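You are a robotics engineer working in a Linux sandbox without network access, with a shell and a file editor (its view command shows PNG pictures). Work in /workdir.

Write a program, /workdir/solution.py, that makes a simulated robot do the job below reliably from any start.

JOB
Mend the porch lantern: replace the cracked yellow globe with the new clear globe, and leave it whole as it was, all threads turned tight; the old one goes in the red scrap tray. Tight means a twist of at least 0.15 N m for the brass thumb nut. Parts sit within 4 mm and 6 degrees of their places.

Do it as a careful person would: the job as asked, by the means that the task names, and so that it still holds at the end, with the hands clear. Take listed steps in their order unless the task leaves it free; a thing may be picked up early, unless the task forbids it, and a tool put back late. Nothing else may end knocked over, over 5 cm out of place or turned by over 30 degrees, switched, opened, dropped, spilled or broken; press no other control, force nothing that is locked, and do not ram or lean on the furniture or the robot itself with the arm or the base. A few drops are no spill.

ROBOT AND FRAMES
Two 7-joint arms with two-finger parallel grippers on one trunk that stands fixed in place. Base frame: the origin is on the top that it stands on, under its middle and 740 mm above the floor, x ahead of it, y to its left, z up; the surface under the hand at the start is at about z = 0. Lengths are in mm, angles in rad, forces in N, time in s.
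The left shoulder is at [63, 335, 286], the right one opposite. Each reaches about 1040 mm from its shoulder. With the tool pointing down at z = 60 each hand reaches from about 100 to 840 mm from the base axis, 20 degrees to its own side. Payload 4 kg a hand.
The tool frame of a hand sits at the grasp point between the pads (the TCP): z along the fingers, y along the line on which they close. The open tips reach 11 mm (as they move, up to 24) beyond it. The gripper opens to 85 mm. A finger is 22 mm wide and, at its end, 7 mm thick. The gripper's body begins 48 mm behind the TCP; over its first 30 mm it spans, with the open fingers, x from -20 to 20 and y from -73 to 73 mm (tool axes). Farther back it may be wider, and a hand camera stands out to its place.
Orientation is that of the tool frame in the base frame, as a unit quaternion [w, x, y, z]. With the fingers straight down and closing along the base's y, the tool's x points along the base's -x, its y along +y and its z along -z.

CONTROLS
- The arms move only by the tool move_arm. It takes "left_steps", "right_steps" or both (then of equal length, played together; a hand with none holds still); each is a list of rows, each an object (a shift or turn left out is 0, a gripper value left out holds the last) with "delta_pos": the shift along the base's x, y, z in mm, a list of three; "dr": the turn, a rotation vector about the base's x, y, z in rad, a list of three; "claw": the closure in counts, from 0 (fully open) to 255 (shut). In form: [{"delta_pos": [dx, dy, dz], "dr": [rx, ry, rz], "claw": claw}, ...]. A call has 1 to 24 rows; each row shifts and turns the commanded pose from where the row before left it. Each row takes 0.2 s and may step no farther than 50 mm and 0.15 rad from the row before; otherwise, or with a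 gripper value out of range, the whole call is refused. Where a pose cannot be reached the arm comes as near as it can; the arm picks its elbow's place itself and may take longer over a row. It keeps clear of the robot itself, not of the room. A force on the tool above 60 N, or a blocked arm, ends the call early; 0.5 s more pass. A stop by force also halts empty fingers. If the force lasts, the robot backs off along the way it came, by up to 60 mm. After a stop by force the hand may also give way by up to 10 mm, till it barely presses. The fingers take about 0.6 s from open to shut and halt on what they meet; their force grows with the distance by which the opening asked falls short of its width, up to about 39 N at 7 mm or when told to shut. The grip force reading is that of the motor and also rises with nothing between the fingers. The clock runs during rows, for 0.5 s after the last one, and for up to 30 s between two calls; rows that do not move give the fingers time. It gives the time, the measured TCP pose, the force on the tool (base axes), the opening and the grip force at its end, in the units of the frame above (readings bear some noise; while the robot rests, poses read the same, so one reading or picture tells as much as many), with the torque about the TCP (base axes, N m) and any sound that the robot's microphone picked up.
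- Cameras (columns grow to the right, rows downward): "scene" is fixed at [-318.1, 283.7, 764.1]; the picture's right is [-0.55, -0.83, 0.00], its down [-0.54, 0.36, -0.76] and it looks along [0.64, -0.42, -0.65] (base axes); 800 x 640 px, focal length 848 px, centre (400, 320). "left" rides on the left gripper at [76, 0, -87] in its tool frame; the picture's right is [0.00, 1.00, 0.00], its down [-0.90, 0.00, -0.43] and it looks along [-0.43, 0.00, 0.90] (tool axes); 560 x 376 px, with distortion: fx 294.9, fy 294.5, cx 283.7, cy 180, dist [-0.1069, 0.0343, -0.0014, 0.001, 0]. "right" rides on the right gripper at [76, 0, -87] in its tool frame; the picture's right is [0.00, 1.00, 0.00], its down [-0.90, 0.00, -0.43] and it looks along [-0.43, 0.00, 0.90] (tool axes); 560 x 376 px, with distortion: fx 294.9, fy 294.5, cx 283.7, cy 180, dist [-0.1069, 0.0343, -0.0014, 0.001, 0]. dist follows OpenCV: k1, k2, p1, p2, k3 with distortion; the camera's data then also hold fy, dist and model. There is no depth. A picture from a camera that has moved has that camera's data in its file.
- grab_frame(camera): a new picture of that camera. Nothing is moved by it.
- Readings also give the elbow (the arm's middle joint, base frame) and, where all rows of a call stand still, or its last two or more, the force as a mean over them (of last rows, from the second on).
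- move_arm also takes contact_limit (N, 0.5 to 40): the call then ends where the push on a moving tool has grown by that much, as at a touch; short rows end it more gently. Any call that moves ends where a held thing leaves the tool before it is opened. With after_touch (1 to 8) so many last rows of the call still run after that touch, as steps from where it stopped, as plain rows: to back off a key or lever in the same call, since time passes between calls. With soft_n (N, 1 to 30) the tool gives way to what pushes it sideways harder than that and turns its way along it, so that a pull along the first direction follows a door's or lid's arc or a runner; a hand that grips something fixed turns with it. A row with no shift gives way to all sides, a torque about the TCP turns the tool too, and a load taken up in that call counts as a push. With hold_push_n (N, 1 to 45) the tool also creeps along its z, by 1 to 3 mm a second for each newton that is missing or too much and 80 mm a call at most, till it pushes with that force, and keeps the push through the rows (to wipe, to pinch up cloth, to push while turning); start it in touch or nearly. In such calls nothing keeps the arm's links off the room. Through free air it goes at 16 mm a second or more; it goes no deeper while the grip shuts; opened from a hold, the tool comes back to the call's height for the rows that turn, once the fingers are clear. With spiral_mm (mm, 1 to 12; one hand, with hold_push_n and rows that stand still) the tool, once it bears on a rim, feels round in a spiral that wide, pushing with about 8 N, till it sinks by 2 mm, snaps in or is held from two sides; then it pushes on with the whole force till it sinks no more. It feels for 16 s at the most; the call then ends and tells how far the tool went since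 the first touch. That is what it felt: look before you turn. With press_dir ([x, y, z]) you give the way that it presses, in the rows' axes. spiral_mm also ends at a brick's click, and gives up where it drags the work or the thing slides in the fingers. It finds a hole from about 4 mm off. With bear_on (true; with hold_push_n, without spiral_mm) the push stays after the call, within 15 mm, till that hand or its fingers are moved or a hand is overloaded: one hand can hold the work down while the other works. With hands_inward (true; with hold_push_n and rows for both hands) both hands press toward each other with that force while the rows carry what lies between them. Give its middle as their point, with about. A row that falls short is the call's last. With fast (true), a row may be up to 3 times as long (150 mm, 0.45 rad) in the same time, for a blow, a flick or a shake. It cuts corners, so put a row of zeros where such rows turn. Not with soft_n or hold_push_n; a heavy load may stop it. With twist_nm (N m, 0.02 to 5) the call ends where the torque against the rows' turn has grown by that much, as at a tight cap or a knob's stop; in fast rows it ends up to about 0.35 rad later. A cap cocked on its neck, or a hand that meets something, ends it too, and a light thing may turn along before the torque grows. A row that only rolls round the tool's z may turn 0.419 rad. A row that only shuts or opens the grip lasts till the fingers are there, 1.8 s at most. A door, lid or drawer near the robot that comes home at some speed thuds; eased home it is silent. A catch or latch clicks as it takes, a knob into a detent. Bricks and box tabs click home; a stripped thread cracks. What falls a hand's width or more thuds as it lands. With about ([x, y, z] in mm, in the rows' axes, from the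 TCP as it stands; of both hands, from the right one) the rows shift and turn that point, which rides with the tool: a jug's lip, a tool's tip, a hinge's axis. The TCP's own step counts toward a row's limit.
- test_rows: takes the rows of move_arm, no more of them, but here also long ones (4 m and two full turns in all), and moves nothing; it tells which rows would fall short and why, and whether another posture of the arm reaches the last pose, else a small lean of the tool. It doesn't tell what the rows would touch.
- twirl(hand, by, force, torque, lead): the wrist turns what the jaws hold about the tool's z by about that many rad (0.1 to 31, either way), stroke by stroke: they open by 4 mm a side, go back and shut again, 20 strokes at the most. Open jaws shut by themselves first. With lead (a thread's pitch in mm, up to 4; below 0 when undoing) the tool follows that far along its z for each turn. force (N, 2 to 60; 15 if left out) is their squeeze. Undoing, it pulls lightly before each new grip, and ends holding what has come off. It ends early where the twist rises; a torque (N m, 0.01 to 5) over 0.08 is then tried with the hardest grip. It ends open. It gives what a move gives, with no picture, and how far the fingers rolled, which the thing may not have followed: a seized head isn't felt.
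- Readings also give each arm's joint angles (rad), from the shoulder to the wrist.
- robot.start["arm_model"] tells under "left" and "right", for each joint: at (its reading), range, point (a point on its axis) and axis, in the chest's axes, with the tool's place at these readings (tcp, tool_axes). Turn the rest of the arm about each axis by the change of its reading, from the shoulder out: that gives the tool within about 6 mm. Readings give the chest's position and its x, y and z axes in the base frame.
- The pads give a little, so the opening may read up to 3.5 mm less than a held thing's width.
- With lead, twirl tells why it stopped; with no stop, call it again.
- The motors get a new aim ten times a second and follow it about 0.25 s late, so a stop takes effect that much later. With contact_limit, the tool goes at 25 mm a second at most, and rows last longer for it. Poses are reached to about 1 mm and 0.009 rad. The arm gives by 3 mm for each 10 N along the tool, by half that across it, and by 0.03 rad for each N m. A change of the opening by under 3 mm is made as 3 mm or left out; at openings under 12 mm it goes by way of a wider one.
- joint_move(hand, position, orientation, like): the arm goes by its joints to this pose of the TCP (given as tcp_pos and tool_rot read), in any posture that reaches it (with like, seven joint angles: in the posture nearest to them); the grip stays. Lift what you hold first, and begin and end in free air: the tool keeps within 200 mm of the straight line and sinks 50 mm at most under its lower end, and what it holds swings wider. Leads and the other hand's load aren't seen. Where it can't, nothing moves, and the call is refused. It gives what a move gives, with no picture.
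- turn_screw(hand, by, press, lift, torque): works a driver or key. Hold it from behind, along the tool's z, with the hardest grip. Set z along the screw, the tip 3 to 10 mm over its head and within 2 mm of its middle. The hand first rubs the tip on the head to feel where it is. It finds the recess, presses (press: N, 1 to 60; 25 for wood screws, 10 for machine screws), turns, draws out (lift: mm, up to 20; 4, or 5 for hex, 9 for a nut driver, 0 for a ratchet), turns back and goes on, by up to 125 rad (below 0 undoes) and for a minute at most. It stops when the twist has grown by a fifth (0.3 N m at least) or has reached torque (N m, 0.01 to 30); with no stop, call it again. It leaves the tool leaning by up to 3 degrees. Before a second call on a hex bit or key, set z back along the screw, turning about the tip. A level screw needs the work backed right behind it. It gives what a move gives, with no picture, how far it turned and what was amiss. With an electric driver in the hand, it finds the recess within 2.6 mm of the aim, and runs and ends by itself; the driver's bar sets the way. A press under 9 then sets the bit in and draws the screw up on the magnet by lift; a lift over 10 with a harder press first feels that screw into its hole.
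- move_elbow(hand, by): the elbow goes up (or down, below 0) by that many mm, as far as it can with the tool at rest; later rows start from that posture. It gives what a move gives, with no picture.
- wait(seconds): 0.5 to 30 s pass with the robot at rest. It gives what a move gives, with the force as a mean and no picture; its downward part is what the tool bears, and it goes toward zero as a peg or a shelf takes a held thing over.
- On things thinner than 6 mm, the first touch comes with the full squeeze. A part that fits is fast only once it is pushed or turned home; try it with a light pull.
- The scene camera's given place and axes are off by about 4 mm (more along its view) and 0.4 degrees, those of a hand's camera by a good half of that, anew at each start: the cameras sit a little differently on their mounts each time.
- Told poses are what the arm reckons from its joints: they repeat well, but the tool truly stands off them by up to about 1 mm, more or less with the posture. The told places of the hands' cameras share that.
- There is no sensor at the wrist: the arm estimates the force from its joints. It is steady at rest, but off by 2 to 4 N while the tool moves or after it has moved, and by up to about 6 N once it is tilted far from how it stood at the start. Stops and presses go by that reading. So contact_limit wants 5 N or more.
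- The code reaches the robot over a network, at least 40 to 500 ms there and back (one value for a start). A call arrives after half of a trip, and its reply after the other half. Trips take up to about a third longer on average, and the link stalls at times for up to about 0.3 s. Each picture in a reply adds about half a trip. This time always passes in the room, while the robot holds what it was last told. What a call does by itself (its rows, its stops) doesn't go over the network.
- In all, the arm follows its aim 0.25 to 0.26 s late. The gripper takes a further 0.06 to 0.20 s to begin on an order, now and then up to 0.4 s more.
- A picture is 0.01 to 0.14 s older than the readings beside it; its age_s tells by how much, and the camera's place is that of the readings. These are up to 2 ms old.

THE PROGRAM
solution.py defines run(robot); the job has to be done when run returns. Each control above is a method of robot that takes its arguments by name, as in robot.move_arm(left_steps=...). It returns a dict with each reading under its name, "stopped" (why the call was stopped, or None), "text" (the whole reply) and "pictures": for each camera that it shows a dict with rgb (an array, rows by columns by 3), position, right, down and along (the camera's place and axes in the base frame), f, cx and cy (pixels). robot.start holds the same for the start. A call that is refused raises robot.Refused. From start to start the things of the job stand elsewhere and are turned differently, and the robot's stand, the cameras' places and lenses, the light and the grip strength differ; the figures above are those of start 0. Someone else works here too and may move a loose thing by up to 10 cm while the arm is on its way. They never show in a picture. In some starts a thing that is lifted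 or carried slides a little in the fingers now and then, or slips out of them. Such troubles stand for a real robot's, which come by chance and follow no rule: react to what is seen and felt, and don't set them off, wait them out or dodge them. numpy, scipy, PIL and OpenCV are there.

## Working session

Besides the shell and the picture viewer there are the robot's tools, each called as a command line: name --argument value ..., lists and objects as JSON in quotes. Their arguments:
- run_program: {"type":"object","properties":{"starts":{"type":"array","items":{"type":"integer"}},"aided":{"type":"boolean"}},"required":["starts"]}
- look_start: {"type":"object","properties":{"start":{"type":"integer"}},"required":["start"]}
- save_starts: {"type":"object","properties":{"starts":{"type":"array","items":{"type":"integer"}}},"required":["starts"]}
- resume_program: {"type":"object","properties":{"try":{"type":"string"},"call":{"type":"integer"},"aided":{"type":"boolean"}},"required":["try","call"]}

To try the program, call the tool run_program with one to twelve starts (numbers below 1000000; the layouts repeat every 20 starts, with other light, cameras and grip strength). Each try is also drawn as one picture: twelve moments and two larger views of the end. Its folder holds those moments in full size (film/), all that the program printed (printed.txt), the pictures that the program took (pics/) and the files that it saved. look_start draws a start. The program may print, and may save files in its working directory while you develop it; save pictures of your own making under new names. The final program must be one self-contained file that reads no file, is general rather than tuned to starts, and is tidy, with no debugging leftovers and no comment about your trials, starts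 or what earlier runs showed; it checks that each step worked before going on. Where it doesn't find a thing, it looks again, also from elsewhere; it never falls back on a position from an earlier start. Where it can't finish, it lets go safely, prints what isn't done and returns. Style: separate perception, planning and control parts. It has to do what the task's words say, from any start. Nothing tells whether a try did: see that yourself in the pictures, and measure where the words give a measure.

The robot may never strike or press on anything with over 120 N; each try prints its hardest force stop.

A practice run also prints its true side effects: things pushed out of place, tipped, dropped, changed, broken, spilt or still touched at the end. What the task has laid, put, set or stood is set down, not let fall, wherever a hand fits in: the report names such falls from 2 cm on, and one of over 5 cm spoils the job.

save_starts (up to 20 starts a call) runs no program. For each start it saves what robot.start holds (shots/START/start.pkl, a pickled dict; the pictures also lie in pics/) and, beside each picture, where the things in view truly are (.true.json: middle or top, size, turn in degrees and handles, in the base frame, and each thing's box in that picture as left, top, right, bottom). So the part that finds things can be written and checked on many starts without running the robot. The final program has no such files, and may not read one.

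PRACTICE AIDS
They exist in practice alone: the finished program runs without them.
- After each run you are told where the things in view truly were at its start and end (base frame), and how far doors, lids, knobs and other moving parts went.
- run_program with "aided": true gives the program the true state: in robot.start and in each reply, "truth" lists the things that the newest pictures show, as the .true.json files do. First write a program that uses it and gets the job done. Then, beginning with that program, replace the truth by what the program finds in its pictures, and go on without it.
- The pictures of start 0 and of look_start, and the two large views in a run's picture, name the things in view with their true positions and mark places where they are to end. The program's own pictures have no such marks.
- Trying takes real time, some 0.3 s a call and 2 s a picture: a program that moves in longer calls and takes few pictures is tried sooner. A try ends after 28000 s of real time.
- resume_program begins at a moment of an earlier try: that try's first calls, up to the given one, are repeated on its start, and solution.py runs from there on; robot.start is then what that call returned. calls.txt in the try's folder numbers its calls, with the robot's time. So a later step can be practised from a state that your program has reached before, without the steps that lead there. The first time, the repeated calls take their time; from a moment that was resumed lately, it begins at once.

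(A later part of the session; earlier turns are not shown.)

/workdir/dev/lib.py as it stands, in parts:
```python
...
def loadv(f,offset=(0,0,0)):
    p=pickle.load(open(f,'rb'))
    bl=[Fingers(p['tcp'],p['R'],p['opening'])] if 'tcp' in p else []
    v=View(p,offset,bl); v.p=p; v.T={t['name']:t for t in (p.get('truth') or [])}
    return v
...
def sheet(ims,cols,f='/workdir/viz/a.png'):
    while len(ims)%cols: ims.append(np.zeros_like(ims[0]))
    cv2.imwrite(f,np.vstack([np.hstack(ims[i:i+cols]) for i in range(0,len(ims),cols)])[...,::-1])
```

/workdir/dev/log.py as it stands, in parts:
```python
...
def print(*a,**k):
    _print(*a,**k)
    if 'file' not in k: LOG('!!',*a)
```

```bash
cd /workdir && grep -n "passed its limit" -B26 -A22 runs/031_start147/log.txt | cut -c1-260
```

```text
263-  STANCE [341.3,-172.1,142.3] h-1.56 l0.00 c0.5
264-#221 518s lm [341.4,-172.3,270.5] h-1.56 F[-0,0,-1] T-0.07 o54.4/18 q0.0,0.5 e615  
265-#222 Pl new[341,-174,237]/74/0
266-  FOLLOW False [-0.2,-0.0,70.3] tilt 0 [0.53, 0.78]
267-  see lantern [341.0,-171.9,0.0] 0.73 
268-#223 520s lm [340.4,-171.6,264.2] h-1.56 F[-0,0,-1] T-0.07 o54.4/18 q-0.0,0.5 e614  
269-#224 525s lm [340.6,-172.1,158.1] h-1.56 F[0,1,-2] T0.07 o54.0/17 q-0.0,0.5 e594 co=6.0 
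270-#225 527s lm [340.5,-171.7,146.1] h-1.56 F[-1,0,-1] T-0.11 o54.0/17 q-0.0,0.5 e589 co=6.0 r3 TOUCH
271-#226 528s lm [340.5,-171.7,146.0] h-1.56 F[-1,0,-1] T-0.06 o75.6/0 q-0.0,0.5 e589  
272-#227 530s lm [341.0,-172.4,158.7] h-1.56 F[-1,2,-1] T-0.10 o75.6/0 q-0.0,0.5 e594  
273-#228 531s lm [340.6,-171.6,249.8] h-1.56 F[0,1,-1] T-0.14 o75.6/0 q-0.0,0.5 e613  
274-#229 Pl new[340,-174,110]/75/0
275-  see lantern [340.6,-171.9,0.0] 0.77 
276-  see clear globe [340.6,-172.0,72.0] 0.80 
277-== DONE clear globe lantern real 2042
278-#231 534s lm [341.4,-171.8,355.6] h-1.56 F[2,2,-1] T-0.10 o75.6/0 q-0.0,0.5 e613  
279-#232 540s lj [279.8,469.5,475.9] h1.25 F[0,-0,-2] T-0.08 o75.6/0 q0.0,-0.7 e703  
280-#233 544s rj [440.4,-391.8,354.9] h0.09 F[-2,-0,0] T0.05 o75.6/0 q-0.1,0.2 e699  
281-#234 Pr 
282-  see reflector [440.4,-391.5,0.0] 0.89 
283-  STANCE [440.4,-391.5,33.0] h0.09 l0.00 c0.3
284-#236 547s rm [440.9,-391.7,98.0] h0.09 F[-2,0,2] T0.02 o45.6/0 q0.0,0.2 e658  
285-#237 Pr 
286-  see reflector [440.2,-392.5,0.0] 0.89 
287-#238 549s rm [440.0,-391.7,52.3] h0.09 F[-1,-0,1] T0.10 o45.6/0 q0.0,0.2 e635  
288-#239 551s rm [439.9,-392.2,33.0] h0.09 F[-1,-1,2] T0.05 o45.6/0 q0.0,0.2 e624 co=6.0 
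289:#240 552s rm [440.0,-392.3,33.5] h0.09 F[-1,-1,2] T0.01 o26.0/27 q0.0,0.2 e625  stops so far: 1, the hardest at 60 N; r1 the force on the tool passed its limit at 60 N (the readings are from after the stop)
290-  HOLD [0.3,-0.0,33.5] lean -0.00
291-#241 554s rm [439.8,-392.2,63.5] h0.09 F[-1,-0,-1] T-0.02 o26.0/2 q-0.0,0.2 e641  stops so far: 1, the hardest at 60 N
292-!! Trying again: the reflector has left the fingers.
293-#242 555s rm [439.9,-392.2,63.1] h0.09 F[-1,-0,-1] T-0.01 o45.6/0 q-0.0,0.2 e641  stops so far: 1, the hardest at 60 N
294-#243 556s rm [440.3,-392.6,103.6] h0.09 F[-0,1,0] T0.05 o45.6/0 q-0.0,0.2 e660  stops so far: 1, the hardest at 60 N
295-#245 559s rm [440.0,-392.0,355.7] h0.09 F[-2,0,-1] T0.00 o45.6/0 q-0.0,0.3 e699  stops so far: 1, the hardest at 60 N
296-#246 562s rj [279.6,-470.2,476.6] h-1.25 F[-0,0,-1] T-0.03 o45.6/0 q0.0,-0.7 e704  stops so far: 1, the hardest at 60 N
297-#247 Ps refl[440,-391,10]/-87/0
298-#248 Pl 
299-#249 Pr 
300-  search reflector [('[437.0,-389.0]', 0, 0.9), ('[506.0,107.0]', 0, 0.41), ('[76.0,-267.0]', 0, 0.38)]
301-#250 572s rj [436.8,-389.1,354.6] h0.09 F[-1,-1,0] T0.03 o45.6/0 q-0.1,0.2 e701  stops so far: 1, the hardest at 60 N
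302-#251 Pr 
303-  see reflector [440.3,-390.4,0.0] 0.89 
304-  STANCE [440.3,-390.4,33.0] h0.09 l0.00 c0.3
305-#253 576s rm [440.5,-390.8,97.8] h0.09 F[-1,0,2] T0.08 o45.6/0 q-0.0,0.3 e658  stops so far: 1, the hardest at 60 N
306-#254 Pr 
307-  see reflector [439.7,-391.1,0.0] 0.89 
308-#255 578s rm [440.1,-391.2,51.8] h0.09 F[-1,0,1] T0.00 o45.6/0 q0.0,0.3 e636  stops so far: 1, the hardest at 60 N
309-#256 579s rm [439.2,-391.0,33.1] h0.09 F[-1,0,1] T0.14 o45.6/0 q0.0,0.3 e626 co=6.0 stops so far: 1, the hardest at 60 N
310-#257 581s rm [439.4,-391.0,33.4] h0.09 F[-1,0,1] T0.14 o26.0/27 q0.0,0.3 e625  stops so far: 1, the hardest at 60 N
311-  HOLD [0.3,-0.0,33.4] lean -0.00
```

View /workdir/runs/031_start143/film.png

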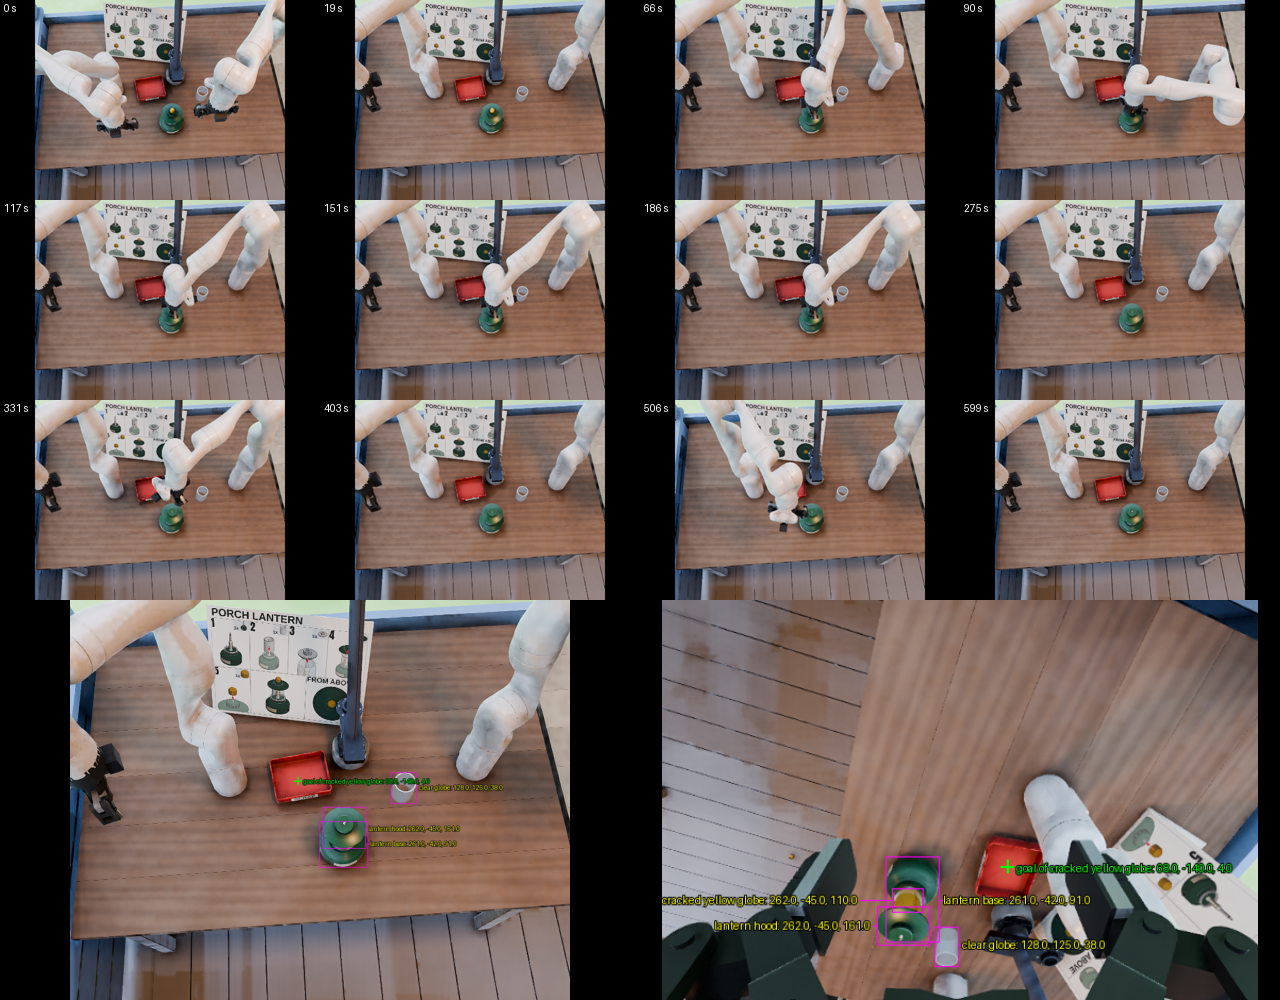

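```bash
cd /workdir && sed -n 1,66p src/10_shapes.py; grep -h "force stops [1-9]\|passed its limit" -r runs/0[12]*/log.txt runs/03*/log.txt 2>/dev/null | grep "passed its limit" | cut -c1-200 | head; python3 - <<'E'
exec(open('/workdir/dev/lib2.py').read())
ims=[]
for n in (237,254):
    v=loadv('/workdir/runs/031_start147/p%03d.pkl'%n); ims.append(cv2.resize(v.p['rgb'],(840,564))); print([(t['name'],t['centre'],t['tilt']) for t in v.p['truth'] if 'refl' in t['name']], v.p['tcp'])
sheet(ims,2)
E
grep -h -A3 "z\?,33\.[0-9]\] .*co=6.0" runs/031*/log.txt | grep "o26\|o25" | cut -c1-120 | head -30
```

```text
# ======================================================================================
# The things
# ======================================================================================

@dataclass(eq=False)
class Shape:
    """A thing that is round, or rounded, about its axis. Pairs are (radius, height over its foot)."""
    name: str
    colour: str
    profile: list           # the outer wall, from the foot up
    contour: list           # rings whose hull is a clear outline in a picture
    creases: list           # rings that show as edges inside the outline
    paint: list             # rings on which the colour shows
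    rests: tuple = (0,)     # the ways it can rest, in quarter turns from upright
    rights_from: float = 0  # the tilt from which it drops back to upright
    hollow: bool = False
    recess: tuple = (0, 0)  # the radius and depth of a recess in its underside
    stretch: float = 1.0    # length over width
    squareness: float = 2   # the exponent of its rings, 2 for circles

    @property
    def radius(self):
        return max(r for r, _ in self.profile)

    @property
    def height(self):
        return self.profile[-1][1]

    def radial(self, x, y):
        """The radius of the ring through (x, y)."""
        n = self.squareness
        return (np.abs(x / self.stretch) ** n + np.abs(y) ** n) ** (1 / n)


NUT_WALL = [(13, 0.5), (13, 14.5), (11.2, 17.5), (6.8, 20.8), (2, 22)]
GLOBE_WALL = [(28, 0), (28, 75)]
TRAY_WALL = [(58, 0), (60, 30)]
NUT = Shape("brass thumb nut", "brass", NUT_WALL, NUT_WALL, [(13, 0.5), (3, 0)],
            [(8, 0), (13, 8), (11, 18), (6, 21.4)], (0, 1, 2), 0.55)
HOOD = Shape("hood", "green", [(50, 0), (50, 2), (22, 12), (22, 23), (20.3, 25)],
             [(50, 0), (50, 2)], [(20.3, 25), (3.5, 25)], [(44, 4.2), (32, 8.5), (17, 25)],
             rights_from=1.1)
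REFLECTOR = Shape("reflector", "white",
                  [(23.5, 0), (23.5, 6), (29.3, 6.01), (29.3, 8.5), (13, 8.51), (13, 20)],
                  [(29.3, 6), (29.3, 8.5)], [(5.5, 20), (5.5, 6.5), (19.3, 0)],
                  [(14, 6.5), (21.5, 0), (25, 8.6), (19, 8.6), (9.5, 20)], (0, 2), 1.3,
                  recess=(19.3, 6.5))
OLD_GLOBE = Shape("cracked globe", "yellow", GLOBE_WALL, GLOBE_WALL, [(28, 75), (25, 75)],
                  [(28, 30), (28, 55), (24.9, 30), (24.9, 55)], (0, 1), 0.25, hollow=True)
NEW_GLOBE = Shape("clear globe", "pale", GLOBE_WALL, GLOBE_WALL, [(28, 75), (25, 75)],
                  [(28, 45), (28, 60), (26.5, 75)], (0, 1), 0.25, hollow=True)
BASE = Shape("lantern", "green",
             [(58, 0), (58, 40), (52, 51), (35, 60), (36, 72), (36, 80), (9, 80.01), (9, 130),
              (5, 133), (5, 169), (3, 169.01), (3, 182)],
             [(58, 2), (58, 40), (52, 51)], [(36, 80)], [(51, 51.6), (44, 55.4)])
TRAY = Shape("scrap tray", "red", TRAY_WALL, TRAY_WALL, [(60, 30)], [(22, 4), (44, 4), (58, 30)],
             hollow=True, stretch=1.25, squareness=12)

# How high each part's foot stands in the whole lantern.
SEAT = {OLD_GLOBE: 72.0, NEW_GLOBE: 72.0, REFLECTOR: 141.0, HOOD: 148.0, NUT: 173.0}
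THREAD_START = 179.0        # the height of the nut's foot where its thread begins to take
THREAD_PITCH = 1.0
TRAY_FLOOR = 4.0
TABLE_MIDDLE, TABLE_REACH = (200, 0), 600       # the square in which things are looked for


#240 552s rm [440.0,-392.3,33.5] h0.09 F[-1,-1,2] T0.01 o26.0/27 q0.0,0.2 e625  stops so far: 1, the hardest at 60 N; r1 the force on the tool passed its limit at 60 N (the readings are from after the
[('lantern reflector', [441.0, -393.0, 10.0], 0)] [ 440.9 -391.7   98. ]
[('lantern reflector', [440.0, -391.0, 10.0], 0)] [ 440.5 -390.8   97.8]
#106 285s lm [347.0,293.2,33.0] h1.62 F[-0,1,0] T0.14 o25.5/33 q0.0,-1.7 e648 co=6.0 r4 TOUCH
#171 407s lm [347.1,292.9,33.3] h1.62 F[-2,-0,-1] T0.13 o25.5/33 q-0.0,-1.7 e648  
#172 408s lm [347.0,292.3,63.4] h1.62 F[-0,1,-2] T0.00 o25.5/32 q0.0,-1.7 e667  
#123 324s rm [440.4,-391.9,33.3] h1.84 F[-2,-0,2] T0.03 o25.6/26 q-0.0,2.0 e624 co=6.0 r4 TOUCH
#240 552s rm [440.0,-392.3,33.5] h0.09 F[-1,-1,2] T0.01 o26.0/27 q0.0,0.2 e625  stops so far: 1, the hardest at 60 N; r1
#241 554s rm [439.8,-392.2,63.5] h0.09 F[-1,-0,-1] T-0.02 o26.0/2 q-0.0,0.2 e641  stops so far: 1, the hardest at 60 N
#257 581s rm [439.4,-391.0,33.4] h0.09 F[-1,0,1] T0.14 o26.0/27 q0.0,0.3 e625  stops so far: 1, the hardest at 60 N
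#258 582s rm [439.8,-391.5,63.7] h0.09 F[-1,-1,-2] T-0.06 o26.0/27 q-0.0,0.3 e642  stops so far: 1, the hardest at 60 N
#193 436s rm [290.0,-497.4,32.8] h-0.13 F[-0,1,1] T0.06 o26.0/39 q0.0,0.5 e649  
#124 344s lm [455.1,316.5,33.3] h1.22 F[-0,-1,1] T0.06 o25.5/33 q0.0,-1.2 e623 co=6.0 r4 TOUCH
#123 317s lm [441.3,346.9,33.2] h1.29 F[-0,0,0] T0.24 o25.6/29 q0.0,-1.2 e627 co=6.0 r4 TOUCH
#200 449s lm [442.4,346.1,33.3] h0.04 F[-1,1,-1] T0.15 o25.6/29 q-0.0,-0.0 e626  
#201 450s lm [442.8,346.3,64.0] h0.04 F[-1,0,-1] T0.27 o25.6/29 q-0.0,-0.0 e644  
#123 335s lm [421.8,457.5,33.0] h2.34 F[-0,-0,2] T0.11 o25.2/30 q0.0,-2.0 e626 co=6.0 r4 TOUCH
#220 523s lm [421.8,457.9,33.4] h0.34 F[0,0,3] T0.20 o25.2/30 q0.0,0.0 e625  
#221 524s lm [422.4,457.8,64.1] h0.34 F[0,-0,-2] T0.06 o25.2/31 q0.0,0.0 e644  
#113 299s lm [427.9,413.9,33.1] h-1.02 F[0,-1,-0] T0.11 o25.2/36 q-0.0,1.2 e628 co=6.0 r4 TOUCH
#125 329s lm [414.6,329.1,33.2] h1.20 F[2,1,1] T0.08 o25.6/30 q0.0,-1.2 e634 co=6.0 r4 TOUCH
```

View /workdir/viz/a.png

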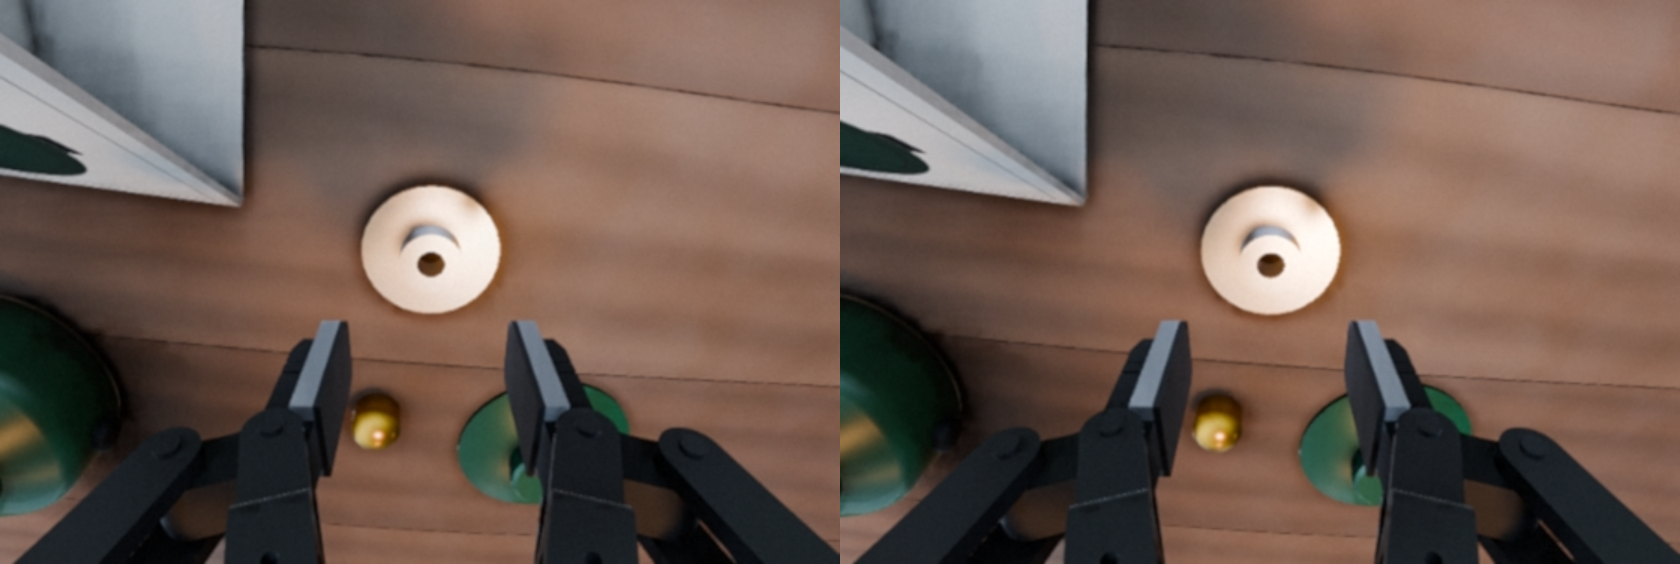

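```bash
cd /workdir; ls; wc -l src/*.py; cat src/00_head.py src/10_shapes.py
```

```text
dev
pics
runs
shots
solution.py
src
src_v0
src_v1
src_v2
src_v3
src_v4
src_v5
src_v6
src_v7
start0
viz
   58 src/00_head.py
  156 src/10_shapes.py
  223 src/20_view.py
   98 src/30_find.py
  186 src/35_world.py
  214 src/40_plan.py
  248 src/50_arm.py
  542 src/60_job.py
 1725 total
"""Mend the porch lantern.

The lantern is a stack on a central rod: globe, reflector, hood and thumb nut. The program takes
the stack apart, sets the cracked globe in the scrap tray, builds the stack up again round the
clear globe and turns the nut tight. Lengths are in mm, angles in rad, all in the base frame.
"""
import contextlib
import functools
import itertools
import math
from dataclasses import dataclass, field

import cv2
import numpy as np
from scipy.spatial.transform import Rotation

UP = np.array([0.0, 0.0, 1.0])
QUARTER = math.pi / 2


def turn(vector):
    """The rotation matrix of a rotation vector."""
    return Rotation.from_rotvec(vector).as_matrix()


def unit(vector):
    return vector / np.linalg.norm(vector, axis=-1, keepdims=True)


def wrap(angle):
    return (angle + math.pi) % math.tau - math.pi


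class Trouble(Exception):
    """A step did not work."""


class OutOfReach(Trouble):
    """An arm does not get to a pose."""


class Missing(Trouble):
    """A thing is not seen from anywhere."""


class Refusal(Trouble):
    """The robot refused a call."""


def pointing(heading, lean=0.0):
    """The tool's axes with the camera standing out toward the heading and the pads upright.

    With no lean the fingers point down; a lean swings them toward the heading.
    """
    c, s = math.cos(heading), math.sin(heading)
    return turn([lean * s, -lean * c, 0]) @ np.array([[c, s, 0.0], [s, -c, 0.0], [0.0, 0.0, -1.0]])


# ======================================================================================
# The things
# ======================================================================================

@dataclass(eq=False)
class Shape:
    """A thing that is round, or rounded, about its axis. Pairs are (radius, height over its foot)."""
    name: str
    colour: str
    profile: list           # the outer wall, from the foot up
    contour: list           # rings whose hull is a clear outline in a picture
    creases: list           # rings that show as edges inside the outline
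    paint: list             # rings on which the colour shows
    rests: tuple = (0,)     # the ways it can rest, in quarter turns from upright
    rights_from: float = 0  # the tilt from which it drops back to upright
    hollow: bool = False
    recess: tuple = (0, 0)  # the radius and depth of a recess in its underside
    stretch: float = 1.0    # length over width
    squareness: float = 2   # the exponent of its rings, 2 for circles

    @property
    def radius(self):
        return max(r for r, _ in self.profile)

    @property
    def height(self):
        return self.profile[-1][1]

    def radial(self, x, y):
        """The radius of the ring through (x, y)."""
        n = self.squareness
        return (np.abs(x / self.stretch) ** n + np.abs(y) ** n) ** (1 / n)


NUT_WALL = [(13, 0.5), (13, 14.5), (11.2, 17.5), (6.8, 20.8), (2, 22)]
GLOBE_WALL = [(28, 0), (28, 75)]
TRAY_WALL = [(58, 0), (60, 30)]
NUT = Shape("brass thumb nut", "brass", NUT_WALL, NUT_WALL, [(13, 0.5), (3, 0)],
            [(8, 0), (13, 8), (11, 18), (6, 21.4)], (0, 1, 2), 0.55)
HOOD = Shape("hood", "green", [(50, 0), (50, 2), (22, 12), (22, 23), (20.3, 25)],
             [(50, 0), (50, 2)], [(20.3, 25), (3.5, 25)], [(44, 4.2), (32, 8.5), (17, 25)],
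             rights_from=1.1)
REFLECTOR = Shape("reflector", "white",
                  [(23.5, 0), (23.5, 6), (29.3, 6.01), (29.3, 8.5), (13, 8.51), (13, 20)],
                  [(29.3, 6), (29.3, 8.5)], [(5.5, 20), (5.5, 6.5), (19.3, 0)],
                  [(14, 6.5), (21.5, 0), (25, 8.6), (19, 8.6), (9.5, 20)], (0, 2), 1.3,
                  recess=(19.3, 6.5))
OLD_GLOBE = Shape("cracked globe", "yellow", GLOBE_WALL, GLOBE_WALL, [(28, 75), (25, 75)],
                  [(28, 30), (28, 55), (24.9, 30), (24.9, 55)], (0, 1), 0.25, hollow=True)
NEW_GLOBE = Shape("clear globe", "pale", GLOBE_WALL, GLOBE_WALL, [(28, 75), (25, 75)],
                  [(28, 45), (28, 60), (26.5, 75)], (0, 1), 0.25, hollow=True)
BASE = Shape("lantern", "green",
             [(58, 0), (58, 40), (52, 51), (35, 60), (36, 72), (36, 80), (9, 80.01), (9, 130),
              (5, 133), (5, 169), (3, 169.01), (3, 182)],
             [(58, 2), (58, 40), (52, 51)], [(36, 80)], [(51, 51.6), (44, 55.4)])
TRAY = Shape("scrap tray", "red", TRAY_WALL, TRAY_WALL, [(60, 30)], [(22, 4), (44, 4), (58, 30)],
             hollow=True, stretch=1.25, squareness=12)

# How high each part's foot stands in the whole lantern.
SEAT = {OLD_GLOBE: 72.0, NEW_GLOBE: 72.0, REFLECTOR: 141.0, HOOD: 148.0, NUT: 173.0}
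THREAD_START = 179.0        # the height of the nut's foot where its thread begins to take
THREAD_PITCH = 1.0
TRAY_FLOOR = 4.0
TABLE_MIDDLE, TABLE_REACH = (200, 0), 600       # the square in which things are looked for


@dataclass
class Body:
    """A shape at a place: the middle of its foot and its own axes."""
    shape: Shape
    foot: np.ndarray
    axes: np.ndarray = field(default_factory=lambda: np.eye(3))

    @property
    def axis(self):
        return self.axes[:, 2]

    @property
    def middle(self):
        return self.foot + self.axis * self.shape.height / 2

    @property
    def quarters(self):
        """How it rests: 0 upright, 1 on its side, 2 upside down."""
        return round(1 - self.axis[2])

    @property
    def askew(self):
        """By how much it is tilted, if it is about upright but not quite."""
        tilt = math.acos(min(self.axis[2], 1))
        return tilt if tilt > 0.17 and not self.quarters else 0.0

    @property
    def yaw(self):
        """The way in which its axis points when it is tilted or lies on its side."""
        return math.atan2(self.axis[1], self.axis[0])

    @property
    def bottom(self):
        return min(self.ring(r, z, 24)[0][:, 2].min() for r, z in self.shape.profile)

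    def ring(self, radius, height, count=72):
        """Points and tangents of a ring round the axis."""
        angle = np.linspace(0, math.tau, count, endpoint=False)
        x, y = np.cos(angle), np.sin(angle)
        spokes = (np.column_stack([x, y]) / self.shape.radial(x, y)[:, None]) @ self.axes[:, :2].T
        tangents = unit(np.roll(spokes, -1, axis=0) - np.roll(spokes, 1, axis=0))
        return self.foot + height * self.axis + radius * spokes, tangents

    def contains(self, points):
        x, y, z = np.moveaxis((points - self.foot) @ self.axes, -1, 0)
        radial = self.shape.radial(x, y)
        radii, heights = np.transpose(self.shape.profile)
        wall = np.interp(z, heights, radii, left=0, right=0)
        floor = self.shape.recess[1] * (radial < self.shape.recess[0])
        inside = (radial < wall - 0.6) & (z > floor + 0.3) & (z < self.shape.height - 0.3)
        return inside & (radial > wall - 3) if self.shape.hollow else inside

    def gap(self, points):
        """About how far the points are from the cylinder round the body."""
        x, y, z = np.moveaxis((points - self.foot) @ self.axes, -1, 0)
        return np.maximum(self.shape.radial(x, y) - self.shape.radius,
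                          np.abs(z - self.shape.height / 2) - self.shape.height / 2)

    def blocks(self, points):
        """Which points lie in the room that the body takes up; the tray is open."""
        x, y, z = np.moveaxis((points - self.foot) @ self.axes, -1, 0)
        radii, heights = np.transpose(self.shape.profile)
        wall = np.interp(z, heights, np.maximum.accumulate(radii[::-1])[::-1], left=0, right=0)
        depth = wall - self.shape.radial(x, y)
        return (depth > 0) & (depth < (8 if self.shape is TRAY else math.inf))

    def moved(self, move, pivot):
        """The body after a move: a shift and a rotation vector about the pivot."""
        spin = turn(move[3:])
        return Body(self.shape, pivot + move[:3] + spin @ (self.foot - pivot), spin @ self.axes)

    def shifted(self, shift):
        return Body(self.shape, self.foot + shift, self.axes)


def standing(shape, xy, height=0.0):
    return Body(shape, np.array([xy[0], xy[1], height], float))


def resting(shape, point, quarters, yaw=0.0):
    """A shape that rests on this point, tipped by so many quarter turns toward the yaw."""
    body = Body(shape, np.zeros(3), turn(yaw * UP) @ turn([0, quarters * QUARTER, 0]))
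    return body.shifted(point - [*body.middle[:2], body.bottom])


def stack(xy, parts):
    """The lantern's base at xy with these parts on it."""
    return [standing(BASE, xy)] + [standing(part, xy, SEAT[part]) for part in parts]
```

```bash
cd /workdir; cat src/60_job.py
```

```text
class Job:
    """The steps of the job, each with its checks."""

    STROKE = 5.4            # one turn of the wrist, centred on the arm's bearing
    PUSH = 12.0             # presses the lantern on the table so that it does not turn along
    FIRM_PUSH = 22.0        # the same for the last turns
    TORQUE = 0.3            # tells that the nut is home; it includes the fingertips' drag on the hood
    # The foot's height from which a part has to be exactly over the rod, and how high over its
    # seat it may seem to stop when it is home.
    THREADING = {NEW_GLOBE: (88, 4.5), REFLECTOR: (178, 4.5), HOOD: (166, 4.5), NUT: (186, 7.7)}

    def __init__(self, robot):
        self.link = Link(robot)
        self.arms = [Arm(self.link, hand, robot.start["arm_model"][hand]) for hand in ("left", "right")]
        self.world = World(np.array([(0, 0), *(arm.shoulder[:2] for arm in self.arms)]))
        self.arm = None         # the arm at work
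        self.hold = None
        self.fitted = set()     # the parts that have been put back and checked
        self.regrips = 0        # how often the nut has been taken anew
        self.misses = 0         # how often in a row the fingers have missed
        self.shunned = None     # an arm that did not get to the part at hand

    # ---- Getting about ----

    def held(self):
        return [self.hold.placed(self.arm.tcp, self.arm.axes)] if self.hold else []

    def use(self, arm):
        if arm is not self.arm:
            self.rest()
            self.arm = arm

    def rest(self):
        if self.arm and math.dist(self.arm.tcp, self.arm.rest_place) > 10:
            self.arm.climb()
            self.arm.rest()

    def travel(self, point, heading, lean=0.0):
        """Go to above a point, high enough to pass over everything on the way."""
        arm = self.arm
        goal, axes = overhead(arm, point, heading, lean)
        for other in self.arms:
            nearness = min(math.dist(other.rest_place[:2], (goal - back * axes[:, 2])[:2])
                           for back in (0, arm.wrist))
            if other is not arm and nearness < 240:
                other.make_way()
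        arm.climb()
        if math.dist(goal, arm.aim) > 40 or np.abs(axes - arm.aim_axes).max() > 0.1:
            arm.jump(goal, axes)

    def go_over(self, stances):
        """Travel to above the first of the stances that the arm can go down into."""
        tried = []
        for stance in stances:
            turns = [abs(wrap(s.heading - stance.heading)) for s in tried if s.lean == stance.lean]
            if len(tried) < 6 and min(turns, default=math.pi) > 0.4:
                tried.append(stance)
                with contextlib.suppress(OutOfReach):
                    self.travel(stance.tcp, stance.heading, stance.lean)
                    if self.arm.can_reach(stance.tcp, stance.axes):
                        return stance
        raise OutOfReach(f"the {self.arm.hand} hand has no room there")

    # ---- Finding things ----

    def overview(self):
        """Views of the whole table, from both hands at rest and from the scene camera."""
        self.rest()
        for arm in self.arms:
            arm.rest()
        scene = self.link.call("grab_frame", camera="scene")["pictures"]["scene"]
        return [View(scene)] + [arm.look() for arm in self.arms]

    def outlooks(self):
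        """Ever new sets of views: the overview first, then from above one place after another."""
        yield self.overview()
        for y in (-150, 150, -400, 400):
            if not self.hold:
                self.use(min(self.arms, key=lambda arm: abs(arm.shoulder[1] - y)))
            views = []
            for roll in (-0.8, 0.8):
                self.travel(np.array([330, y, 0]), self.arm.bearing((330, y)) + roll)
                views.append(self.arm.look())
            yield views

    def find(self, *shapes):
        """Make sure that the places of these things are known."""
        outlooks = self.outlooks()
        while missing := [shape for shape in shapes if not self.world.knows(shape)]:
            views = next(outlooks, None)
            if views is None:
                raise Missing(f"the {missing[0].name} is nowhere to be seen")
            for shape in missing:
                if not self.world.knows(shape):
                    self.world.discover(views, shape)

    def survey(self):
        views = self.overview()
        for view in views + [View(self.link.robot.start["pictures"][arm.hand]) for arm in self.arms]:
            self.world.room.add(view)
        for shape in (BASE, TRAY, NEW_GLOBE):
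            self.world.discover(views, shape)
        self.find(BASE, TRAY, NEW_GLOBE)

    def still_there(self, shape, reach, view=None, keep_rest=False):
        """Look at a thing anew. Tells whether it is within reach of where it was, and rests alike."""
        before, view = self.world.body(shape), view or self.arm.look()
        for body in self.held():
            view.blot_out(body)
        if not self.world.track(view, shape, reach, keep_rest):
            return False
        now = self.world.body(shape)
        alike = before.axis @ now.axis
        return (math.dist(before.middle, now.middle) < 1.5 * reach
                and (abs(alike) if shape.hollow else alike) > 0.95)

    def approach(self, shape, plan, opening=None):
        """Come over a thing, looking twice on the way down, since it may have been moved.

        The plan gives the stances for the work there, from where the thing is thought to be.
        """
        arm, seen_near = self.arm, False
        for _ in range(5):
            self.find(shape)
            self.use(arm)
            place = self.world.body(shape).middle
            heading = next((s.heading for s in plan() if not s.lean), arm.bearing(place))
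            self.travel(place, heading)
            if not self.still_there(shape, 22):
                seen_near = False
                continue
            stance = self.go_over(plan())
            hover = LANTERN_HOVER if self.world.group(shape)[0] is BASE else stance.tcp[2] + 65
            hover += 55 * (shape is TRAY)
            arm.move(np.array([*stance.tcp[:2], hover]), stance.axes, opening=opening)
            # A leaning hand sees less well how a part rests, so it overrules no earlier look.
            if self.still_there(shape, 7, keep_rest=seen_near and abs(stance.lean) > 0.1):
                return stance
            seen_near = self.world.knows(shape)
        raise Trouble(f"the {shape.name} does not stay where it is seen")

    def over_lantern(self, roll):
        """The stance just above the rod, with the wrist at this roll."""
        place = self.world.body(BASE).foot + LANTERN_HOVER * UP
        return [Stance(place, self.arm.bearing(place) + roll)]

    def calibrate(self):
        """Find how the hand's camera sits, from two opposite looks at the lantern."""
        arm, world, sightings = self.arm, self.world, []
        self.approach(BASE, lambda: self.over_lantern(math.pi - self.STROKE / 2), 60)
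        group = world.group(BASE)
        for second in (False, True):
            if second:
                arm.jump(arm.aim, pointing(arm.heading - math.pi))
            view = arm.look()
            found, rating = fit(view, [world.body(shape) for shape in group],
                                shifts(*np.diag([11, 11, 7])), world.bodies(group))
            if rating < World.SURE:
                raise Trouble("the lantern is not clear in the picture")
            sightings.append((found[0].foot, view.axes))
        xy, offset = camera_error(sightings)
        if np.linalg.norm(offset) > 10:
            raise Trouble("two looks at the lantern do not agree")
        world.put(standing(BASE, xy))
        arm.camera_offset, arm.calibrated = offset, True

    # ---- Taking and putting ----

    def shut(self, part, grip, rows=()):
        self.arm.play([*rows, self.arm.claw(grip.squeeze)])
        self.misses = 0 if self.arm.holds(grip) else self.misses + 1
        if self.misses:
            raise Trouble(f"the fingers did not close on the {part.name}")

    def reach_for(self, part, roll=None):
        """Bring the open fingers down round a part and close them; on the rod, at this roll.

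        Tells how much higher than thought the part is.
        """
        arm, world = self.arm, self.world

        def plan():
            if roll is not None:
                return self.over_lantern(roll)
            return grasps(world, arm, part, self.STROKE / 2 if part is NUT else 0.0)

        stance = self.approach(part, plan, grip_for(world.body(part)).opening)
        body = world.body(part)
        if body.quarters == 1:
            # Go by the axis as it is now seen; the pads then turn it along the hand's heading.
            stance.heading += np.clip(wrap(2 * (body.yaw - stance.heading)) / 2, -0.15, 0.15)
            world.put(resting(part, body.middle, 1, stance.heading))
        stance, grip = grasp(body, stance.heading, stance.lean), grip_for(body)
        top = max(body.middle[2] * 2 - body.bottom, BASE.height * (part in world.mounted))
        arm.move(np.array([*stance.tcp[:2], top + 32]), stance.axes, opening=grip.opening)
        higher = 0.0
        if arm.lower(stance.tcp[2]) and (early := arm.tcp[2] - stance.tcp[2]) > 2.5:
            # A part with a brim may have fallen on something; it is taken where the tips meet it.
            if part not in world.fallen & {HOOD, REFLECTOR} or early > 28:
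                world.bumps.append((stance.tcp, stance.heading))
                raise Trouble(f"the fingers met something beside the {part.name}")
            arm.rise(arm.tcp[2] + 6)
            higher = early + 6
        arm.centre(stance.tcp[:2], 0.8)
        self.shut(part, grip)
        return higher

    def take_hold(self, part, higher=0.0):
        body = self.world.body(part).shifted(higher * UP)
        self.hold = Hold(body, grip_for(body), self.arm.tcp, self.arm.axes)
        self.world.remove(part)

    def pick(self, part):
        on_lantern = part in self.world.mounted
        if part is NUT and on_lantern:
            self.unscrew()
        else:
            self.take_hold(part, self.reach_for(part))
        self.arm.rise(self.hold.grip.height + (OVER_ROD if on_lantern else 30), stride=12)
        self.check_hold()

    def check_hold(self):
        if not self.arm.holds(self.hold.grip):
            raise Trouble(f"the {self.hold.shape.name} has left the fingers")

    def look_at_hold(self):
        """Look how the part sits in the fingers. Gives the view and whether the part has slid."""
        self.check_hold()
        view = self.arm.look()
        return view, self.hold.follow(view, self.arm.tcp, self.arm.axes)

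    def let_go(self, hover):
        grip, self.hold = self.hold.grip, None
        self.arm.set_opening(grip.opening)
        self.arm.rise(self.arm.tcp[2] + 12, stride=6)
        self.arm.rise(hover)

    def set_down(self, point):
        """From above it, rest the held part on this point and see that it stays there."""
        arm, part = self.arm, self.hold.shape
        self.look_at_hold()
        lean, quarters = nearest_upright(self.hold)
        tcp, axes = self.hold.tool_pose(point, arm.heading, lean)
        arm.move(tcp + (45 if point[2] else 25) * UP, axes)
        for _ in range(2):
            touched = arm.lower(tcp[2] - 14)
            self.check_hold()
            if arm.tcp[2] < tcp[2] + 2.5:
                break
        if not touched or arm.tcp[2] > tcp[2] + 14:
            raise Trouble(f"the {part.name} did not meet the surface where it should")
        self.world.put(resting(part, point, quarters, arm.heading))
        self.let_go(tcp[2] + 65)
        if abs(lean) > ASLANT:
            self.world.fallen.add(part)
        elif not self.world.track(arm.look(), part, 12):
            raise Trouble(f"the {part.name} is not seen where it was put")

    def over_free_place(self):
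        """Travel to above a free place for the held part. Gives that place, or None."""
        for spot, stances in parkings(self.world, self.arm, self.hold):
            with contextlib.suppress(OutOfReach):
                self.go_over(stance for stance in stances if stance.cost < stances[0].cost + 5)
                return spot
        return None

    def park(self):
        """Set the held part down on a free place, as near to upright as can be."""
        if (spot := self.over_free_place()) is None:
            # Look for more bare places, from above the arm's own side of the table.
            for heading in (-1.2, 0.0, 1.2):
                self.travel(self.arm.shoulder + [330, 0, 0], heading)
                self.world.room.add(self.arm.look())
            if (spot := self.over_free_place()) is None:
                raise Trouble("there is no free place on the table")
        self.set_down(spot)

    def scrap(self):
        def floor():
            return self.world.body(TRAY).foot + TRAY_FLOOR * UP

        self.approach(TRAY, lambda: placings(self.world, self.arm, self.hold, floor(), TRAY))
        self.set_down(floor())

    def aim_at_rod(self, heading):
        """Hover with the held part over the rod, and see how both stand."""
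        arm, part = self.arm, self.hold.shape
        aside = pointing(heading)[:, 0] * (-40 if part is HOOD else 0)
        for _ in range(4):
            arm.move(*self.hold.tool_pose(self.world.body(BASE).foot + OVER_ROD * UP + aside, heading))
            view, slid = self.look_at_hold()
            if slid and part is NUT and self.regrips < 2:
                self.regrips += 1
                raise Trouble("the nut has slid in the fingers")
            if self.still_there(BASE, 7, view):
                arm.move(*self.hold.tool_pose(self.world.body(BASE).foot + (OVER_ROD - 6) * UP, heading))
                return
            if not self.world.knows(BASE):
                break
        raise Trouble("the lantern is not where it was")

    def mount(self):
        """Slide the held part down over the rod till it is home."""
        arm, world, part = self.arm, self.world, self.hold.shape
        narrow, play = self.THREADING[part]
        self.find(BASE)
        if part is NUT:
            stances = self.over_lantern(self.STROKE / 2)
        else:
            stances = placings(world, arm, self.hold, world.body(BASE).foot + SEAT[part] * UP, BASE)
        heading = self.go_over(stances).heading
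        for _ in range(2 if part is NUT else 3):
            self.aim_at_rod(heading)
            tcp, _ = self.hold.tool_pose(world.body(BASE).foot + SEAT[part] * UP, heading)
            if not arm.lower(tcp[2] - SEAT[part] + narrow):
                arm.centre(tcp[:2])
            touched = arm.lower(tcp[2] - 5)
            for _ in range(2):
                self.check_hold()
                if touched and arm.tcp[2] > tcp[2] + play:
                    arm.feel_for_hole()
            self.check_hold()
            if touched and arm.tcp[2] < tcp[2] + play:
                break
            arm.rise(tcp[2] - SEAT[part] + OVER_ROD, stride=12)
        else:
            raise Trouble(f"the {part.name} does not go over the rod")
        if part is NUT:
            self.hold = None
            world.mount(NUT, THREAD_START - SEAT[NUT])
            return self.screw_on()
        world.mount(part)
        self.let_go(LANTERN_HOVER)
        self.check_fitted(part)

    def check_fitted(self, part):
        view = self.arm.look()
        if not (self.still_there(BASE, 7, view) and self.world.shows(view, part)):
            raise Trouble(f"the {part.name} is not seen on its seat")
        self.fitted.add(part)

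    # ---- The thread ----

    def regrip_nut(self, roll):
        """Open a little, roll the wrist back to this angle from the bearing and take the nut anew."""
        arm, grip = self.arm, GRIPS[NUT]
        self.world.note_drag(arm.look())
        tcp = self.world.body(NUT).foot + grip.height * UP
        rows = arm.rows_to(tcp + 1.5 * UP) + arm.rows_round(roll - arm.roll)
        if arm.play([arm.claw(grip.width + 10), *rows]):
            raise Trouble("the hand met something beside the nut")
        self.shut(NUT, grip, arm.rows_to(tcp))

    def turn_nut(self, angle, torque=None, stride=0.41):
        turned, stopped = self.arm.screw(angle, self.PUSH, torque, stride)
        rise = self.world.rise + math.copysign(turned, angle) / math.tau * THREAD_PITCH
        self.world.rise = float(np.clip(rise, 0, THREAD_START - SEAT[NUT]))
        return turned, stopped

    def unscrew(self):
        """Turn the nut off its thread and end holding it."""
        self.reach_for(NUT, -self.STROKE / 2)
        to_go = (THREAD_START - SEAT[NUT] - self.world.rise) / THREAD_PITCH * math.tau
        if to_go < 1 and self.nut_comes_off():
            return
        for _ in range(14):
            to_go -= self.turn_nut(self.STROKE)[0]
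            if to_go < -3.5 and self.nut_comes_off():
                return
            self.regrip_nut(-self.STROKE / 2)
        raise Trouble("the nut does not come off")

    def nut_comes_off(self):
        """Lift the nut a little and see whether the lantern stays behind."""
        arm, hood = self.arm, self.world.body(HOOD)
        low, rise = arm.tcp[2], self.world.rise
        self.take_hold(NUT)
        arm.rise(low + 9, stride=4)
        self.check_hold()
        spans = shifts([4, 0, 0], [0, 4, 0], [0, 0, 6])
        (seen,), _ = fit(arm.look(), [hood.shifted(4 * UP)], spans, self.held())
        if seen.foot[2] < hood.foot[2] + 4:
            return True
        arm.lower(low)
        self.hold = None
        self.world.mount(NUT, rise)
        return False

    def screw_on(self):
        """Run the nut, held on the rod, down its thread and turn it tight."""
        for _ in range(16):
            stopped = self.turn_nut(-self.STROKE, self.TORQUE)[1]
            if stopped and all(self.nut_resists(roll) for roll in (1.0, -0.4)):
                if self.world.rise < 2:
                    break
                # It binds too early, so it sits askew: back it off and begin anew.
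                self.regrip_nut(-self.STROKE / 2)
                self.turn_nut(self.STROKE)
            self.regrip_nut(self.STROKE / 2)
        else:
            raise Trouble("the nut does not come tight")
        self.world.rise = 0.0
        for roll in (0.9, 0.1):
            self.regrip_nut(roll)
            self.arm.cinch(-0.8, self.FIRM_PUSH)
        self.arm.set_opening(GRIPS[NUT].opening)
        self.arm.rise(LANTERN_HOVER, stride=15)
        self.check_fitted(NUT)

    def nut_resists(self, roll):
        """Whether the nut takes the full torque once more, slowly and in a fresh grip at this roll."""
        self.regrip_nut(roll)
        return self.turn_nut(-0.6, self.TORQUE, stride=0.04)[1]

    # ---- The order of things ----

    def is_done(self, part, goal):
        if goal is BASE:
            return part in self.fitted
        return part in self.world.loose and self.world.in_tray(part) == (goal is TRAY)

    def work_point(self, part, goal):
        """About where the TCP has to go to bring a part to the tray or to the lantern."""
        height = GRIPS[part].height + (0 if goal is TRAY else SEAT[part])
        return self.world.body(goal or BASE).foot + height * UP

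    def handiest_arm(self, part, goal):
        body = self.world.body(part)

        def cost(arm):
            stances = grasps(self.world, arm, part, 0.0)
            if not stances:
                return math.inf
            taking = min(strain(arm, body.middle + 20 * UP), 500) + 10 * stances[0].cost
            bringing = strain(arm, self.work_point(part, goal))
            return max(taking, bringing) + 120 * (arm is not self.arm) + 1000 * (arm is self.shunned)

        costs = [cost(arm) for arm in self.arms]
        if math.isinf(min(costs)):
            self.world.rule_out(self.world.group(part)[0])
            raise Trouble(f"no hand gets at the {part.name}")
        return self.arms[np.argmin(costs)]

    def attempt(self, part, goal):
        """One try at bringing a part to the lantern, to the tray or, with no goal, aside."""
        self.find(BASE, goal or BASE, BASE if self.hold else part)
        if not self.hold:
            if self.is_done(part, goal):
                return None
            self.use(self.handiest_arm(part, goal))
            if not self.arm.calibrated:
                self.calibrate()
            if part is NUT and goal is BASE and part in self.world.mounted:
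                self.reach_for(NUT, self.STROKE / 2)
                return self.screw_on()
            self.pick(part)
        # A part that is held aslant, or by an arm that falls short of the goal, is parked first.
        aslant = abs(self.hold.lean) > (0.1 if part is NUT else ASLANT)
        if goal is None or aslant or strain(self.arm, self.work_point(part, goal)) >= 1000:
            return self.park()
        return self.mount() if goal is BASE else self.scrap()

    def recover(self, part):
        """Get the hand free after a step has failed, and see what has become of the part."""
        arm, world = self.arm or self.arms[0], self.world
        self.use(arm)
        world.fallen.add(part)
        if self.hold and arm.holds(self.hold.grip):
            arm.rise(OVER_ROD + self.hold.grip.height, stride=12)
            self.park()
            return
        lost, self.hold = self.hold, None
        at_rod = world.knows(BASE) and math.dist(arm.tcp[:2], world.body(BASE).foot[:2]) < 60
        arm.set_opening(max(arm.opening + 14 * arm.squeezes, GRIPS[part].opening))
        arm.rise(min(arm.tcp[2] + 40, CLEAR_HEIGHT), stride=12)
        arm.climb()
        if self.misses > 1:
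            self.misses = 0
            world.rule_out(part)
            return
        if at_rod and part in world.mounted and part is not NUT:
            world.remove(part)
        if world.knows(BASE) and not world.knows(part) and (at_rod or not lost):
            self.travel(world.body(BASE).foot, arm.bearing(world.body(BASE).foot))
            arm.move(world.body(BASE).foot + (LANTERN_HOVER + 15) * UP)
            world.discover_on_rod(arm.look(), part)

    def bring(self, part, goal):
        self.misses, self.shunned, patience = 0, None, 12
        while patience > 0:
            patience -= 1
            try:
                self.attempt(part, goal)
            except Trouble as trouble:
                print(f"Trying again: {trouble}.")
                if isinstance(trouble, Missing):
                    patience -= 3
                if isinstance(trouble, OutOfReach) and not self.hold:
                    self.misses, self.shunned = self.misses + 1, self.arm
                try:
                    self.recover(part)
                except Trouble as further:
                    print(f"Also, {further}.")
            if self.is_done(part, goal):
                return
        raise Trouble(f"the {part.name} could not be brought to its place")

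    def stand_down(self):
        """Set down whatever is still held, in the tray if need be, and take the hands away."""
        steps = [lambda: self.hold and self.recover(self.hold.shape),
                 lambda: self.hold and self.scrap(), self.rest]
        for step in steps + [arm.rest for arm in self.arms]:
            try:
                step()
            except Trouble as trouble:
                print(f"While standing down, {trouble}.")


STEPS = [
    ("undo the thumb nut", NUT, None),
    ("take off the hood", HOOD, None),
    ("take off the reflector", REFLECTOR, None),
    ("put the cracked globe in the scrap tray", OLD_GLOBE, TRAY),
    ("put on the clear globe", NEW_GLOBE, BASE),
    ("put the reflector back", REFLECTOR, BASE),
    ("put the hood back", HOOD, BASE),
    ("screw the thumb nut tight", NUT, BASE),
]


def run(robot):
    job, steps = Job(robot), list(STEPS)
    try:
        job.survey()
        while steps:
            job.bring(*steps[0][1:])
            steps.pop(0)
        print("The lantern is mended.")
    except Trouble as trouble:
        print(f"Stopped: {trouble}. Not done: {'; '.join(step[0] for step in steps)}.")
    finally:
        job.stand_down()
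```

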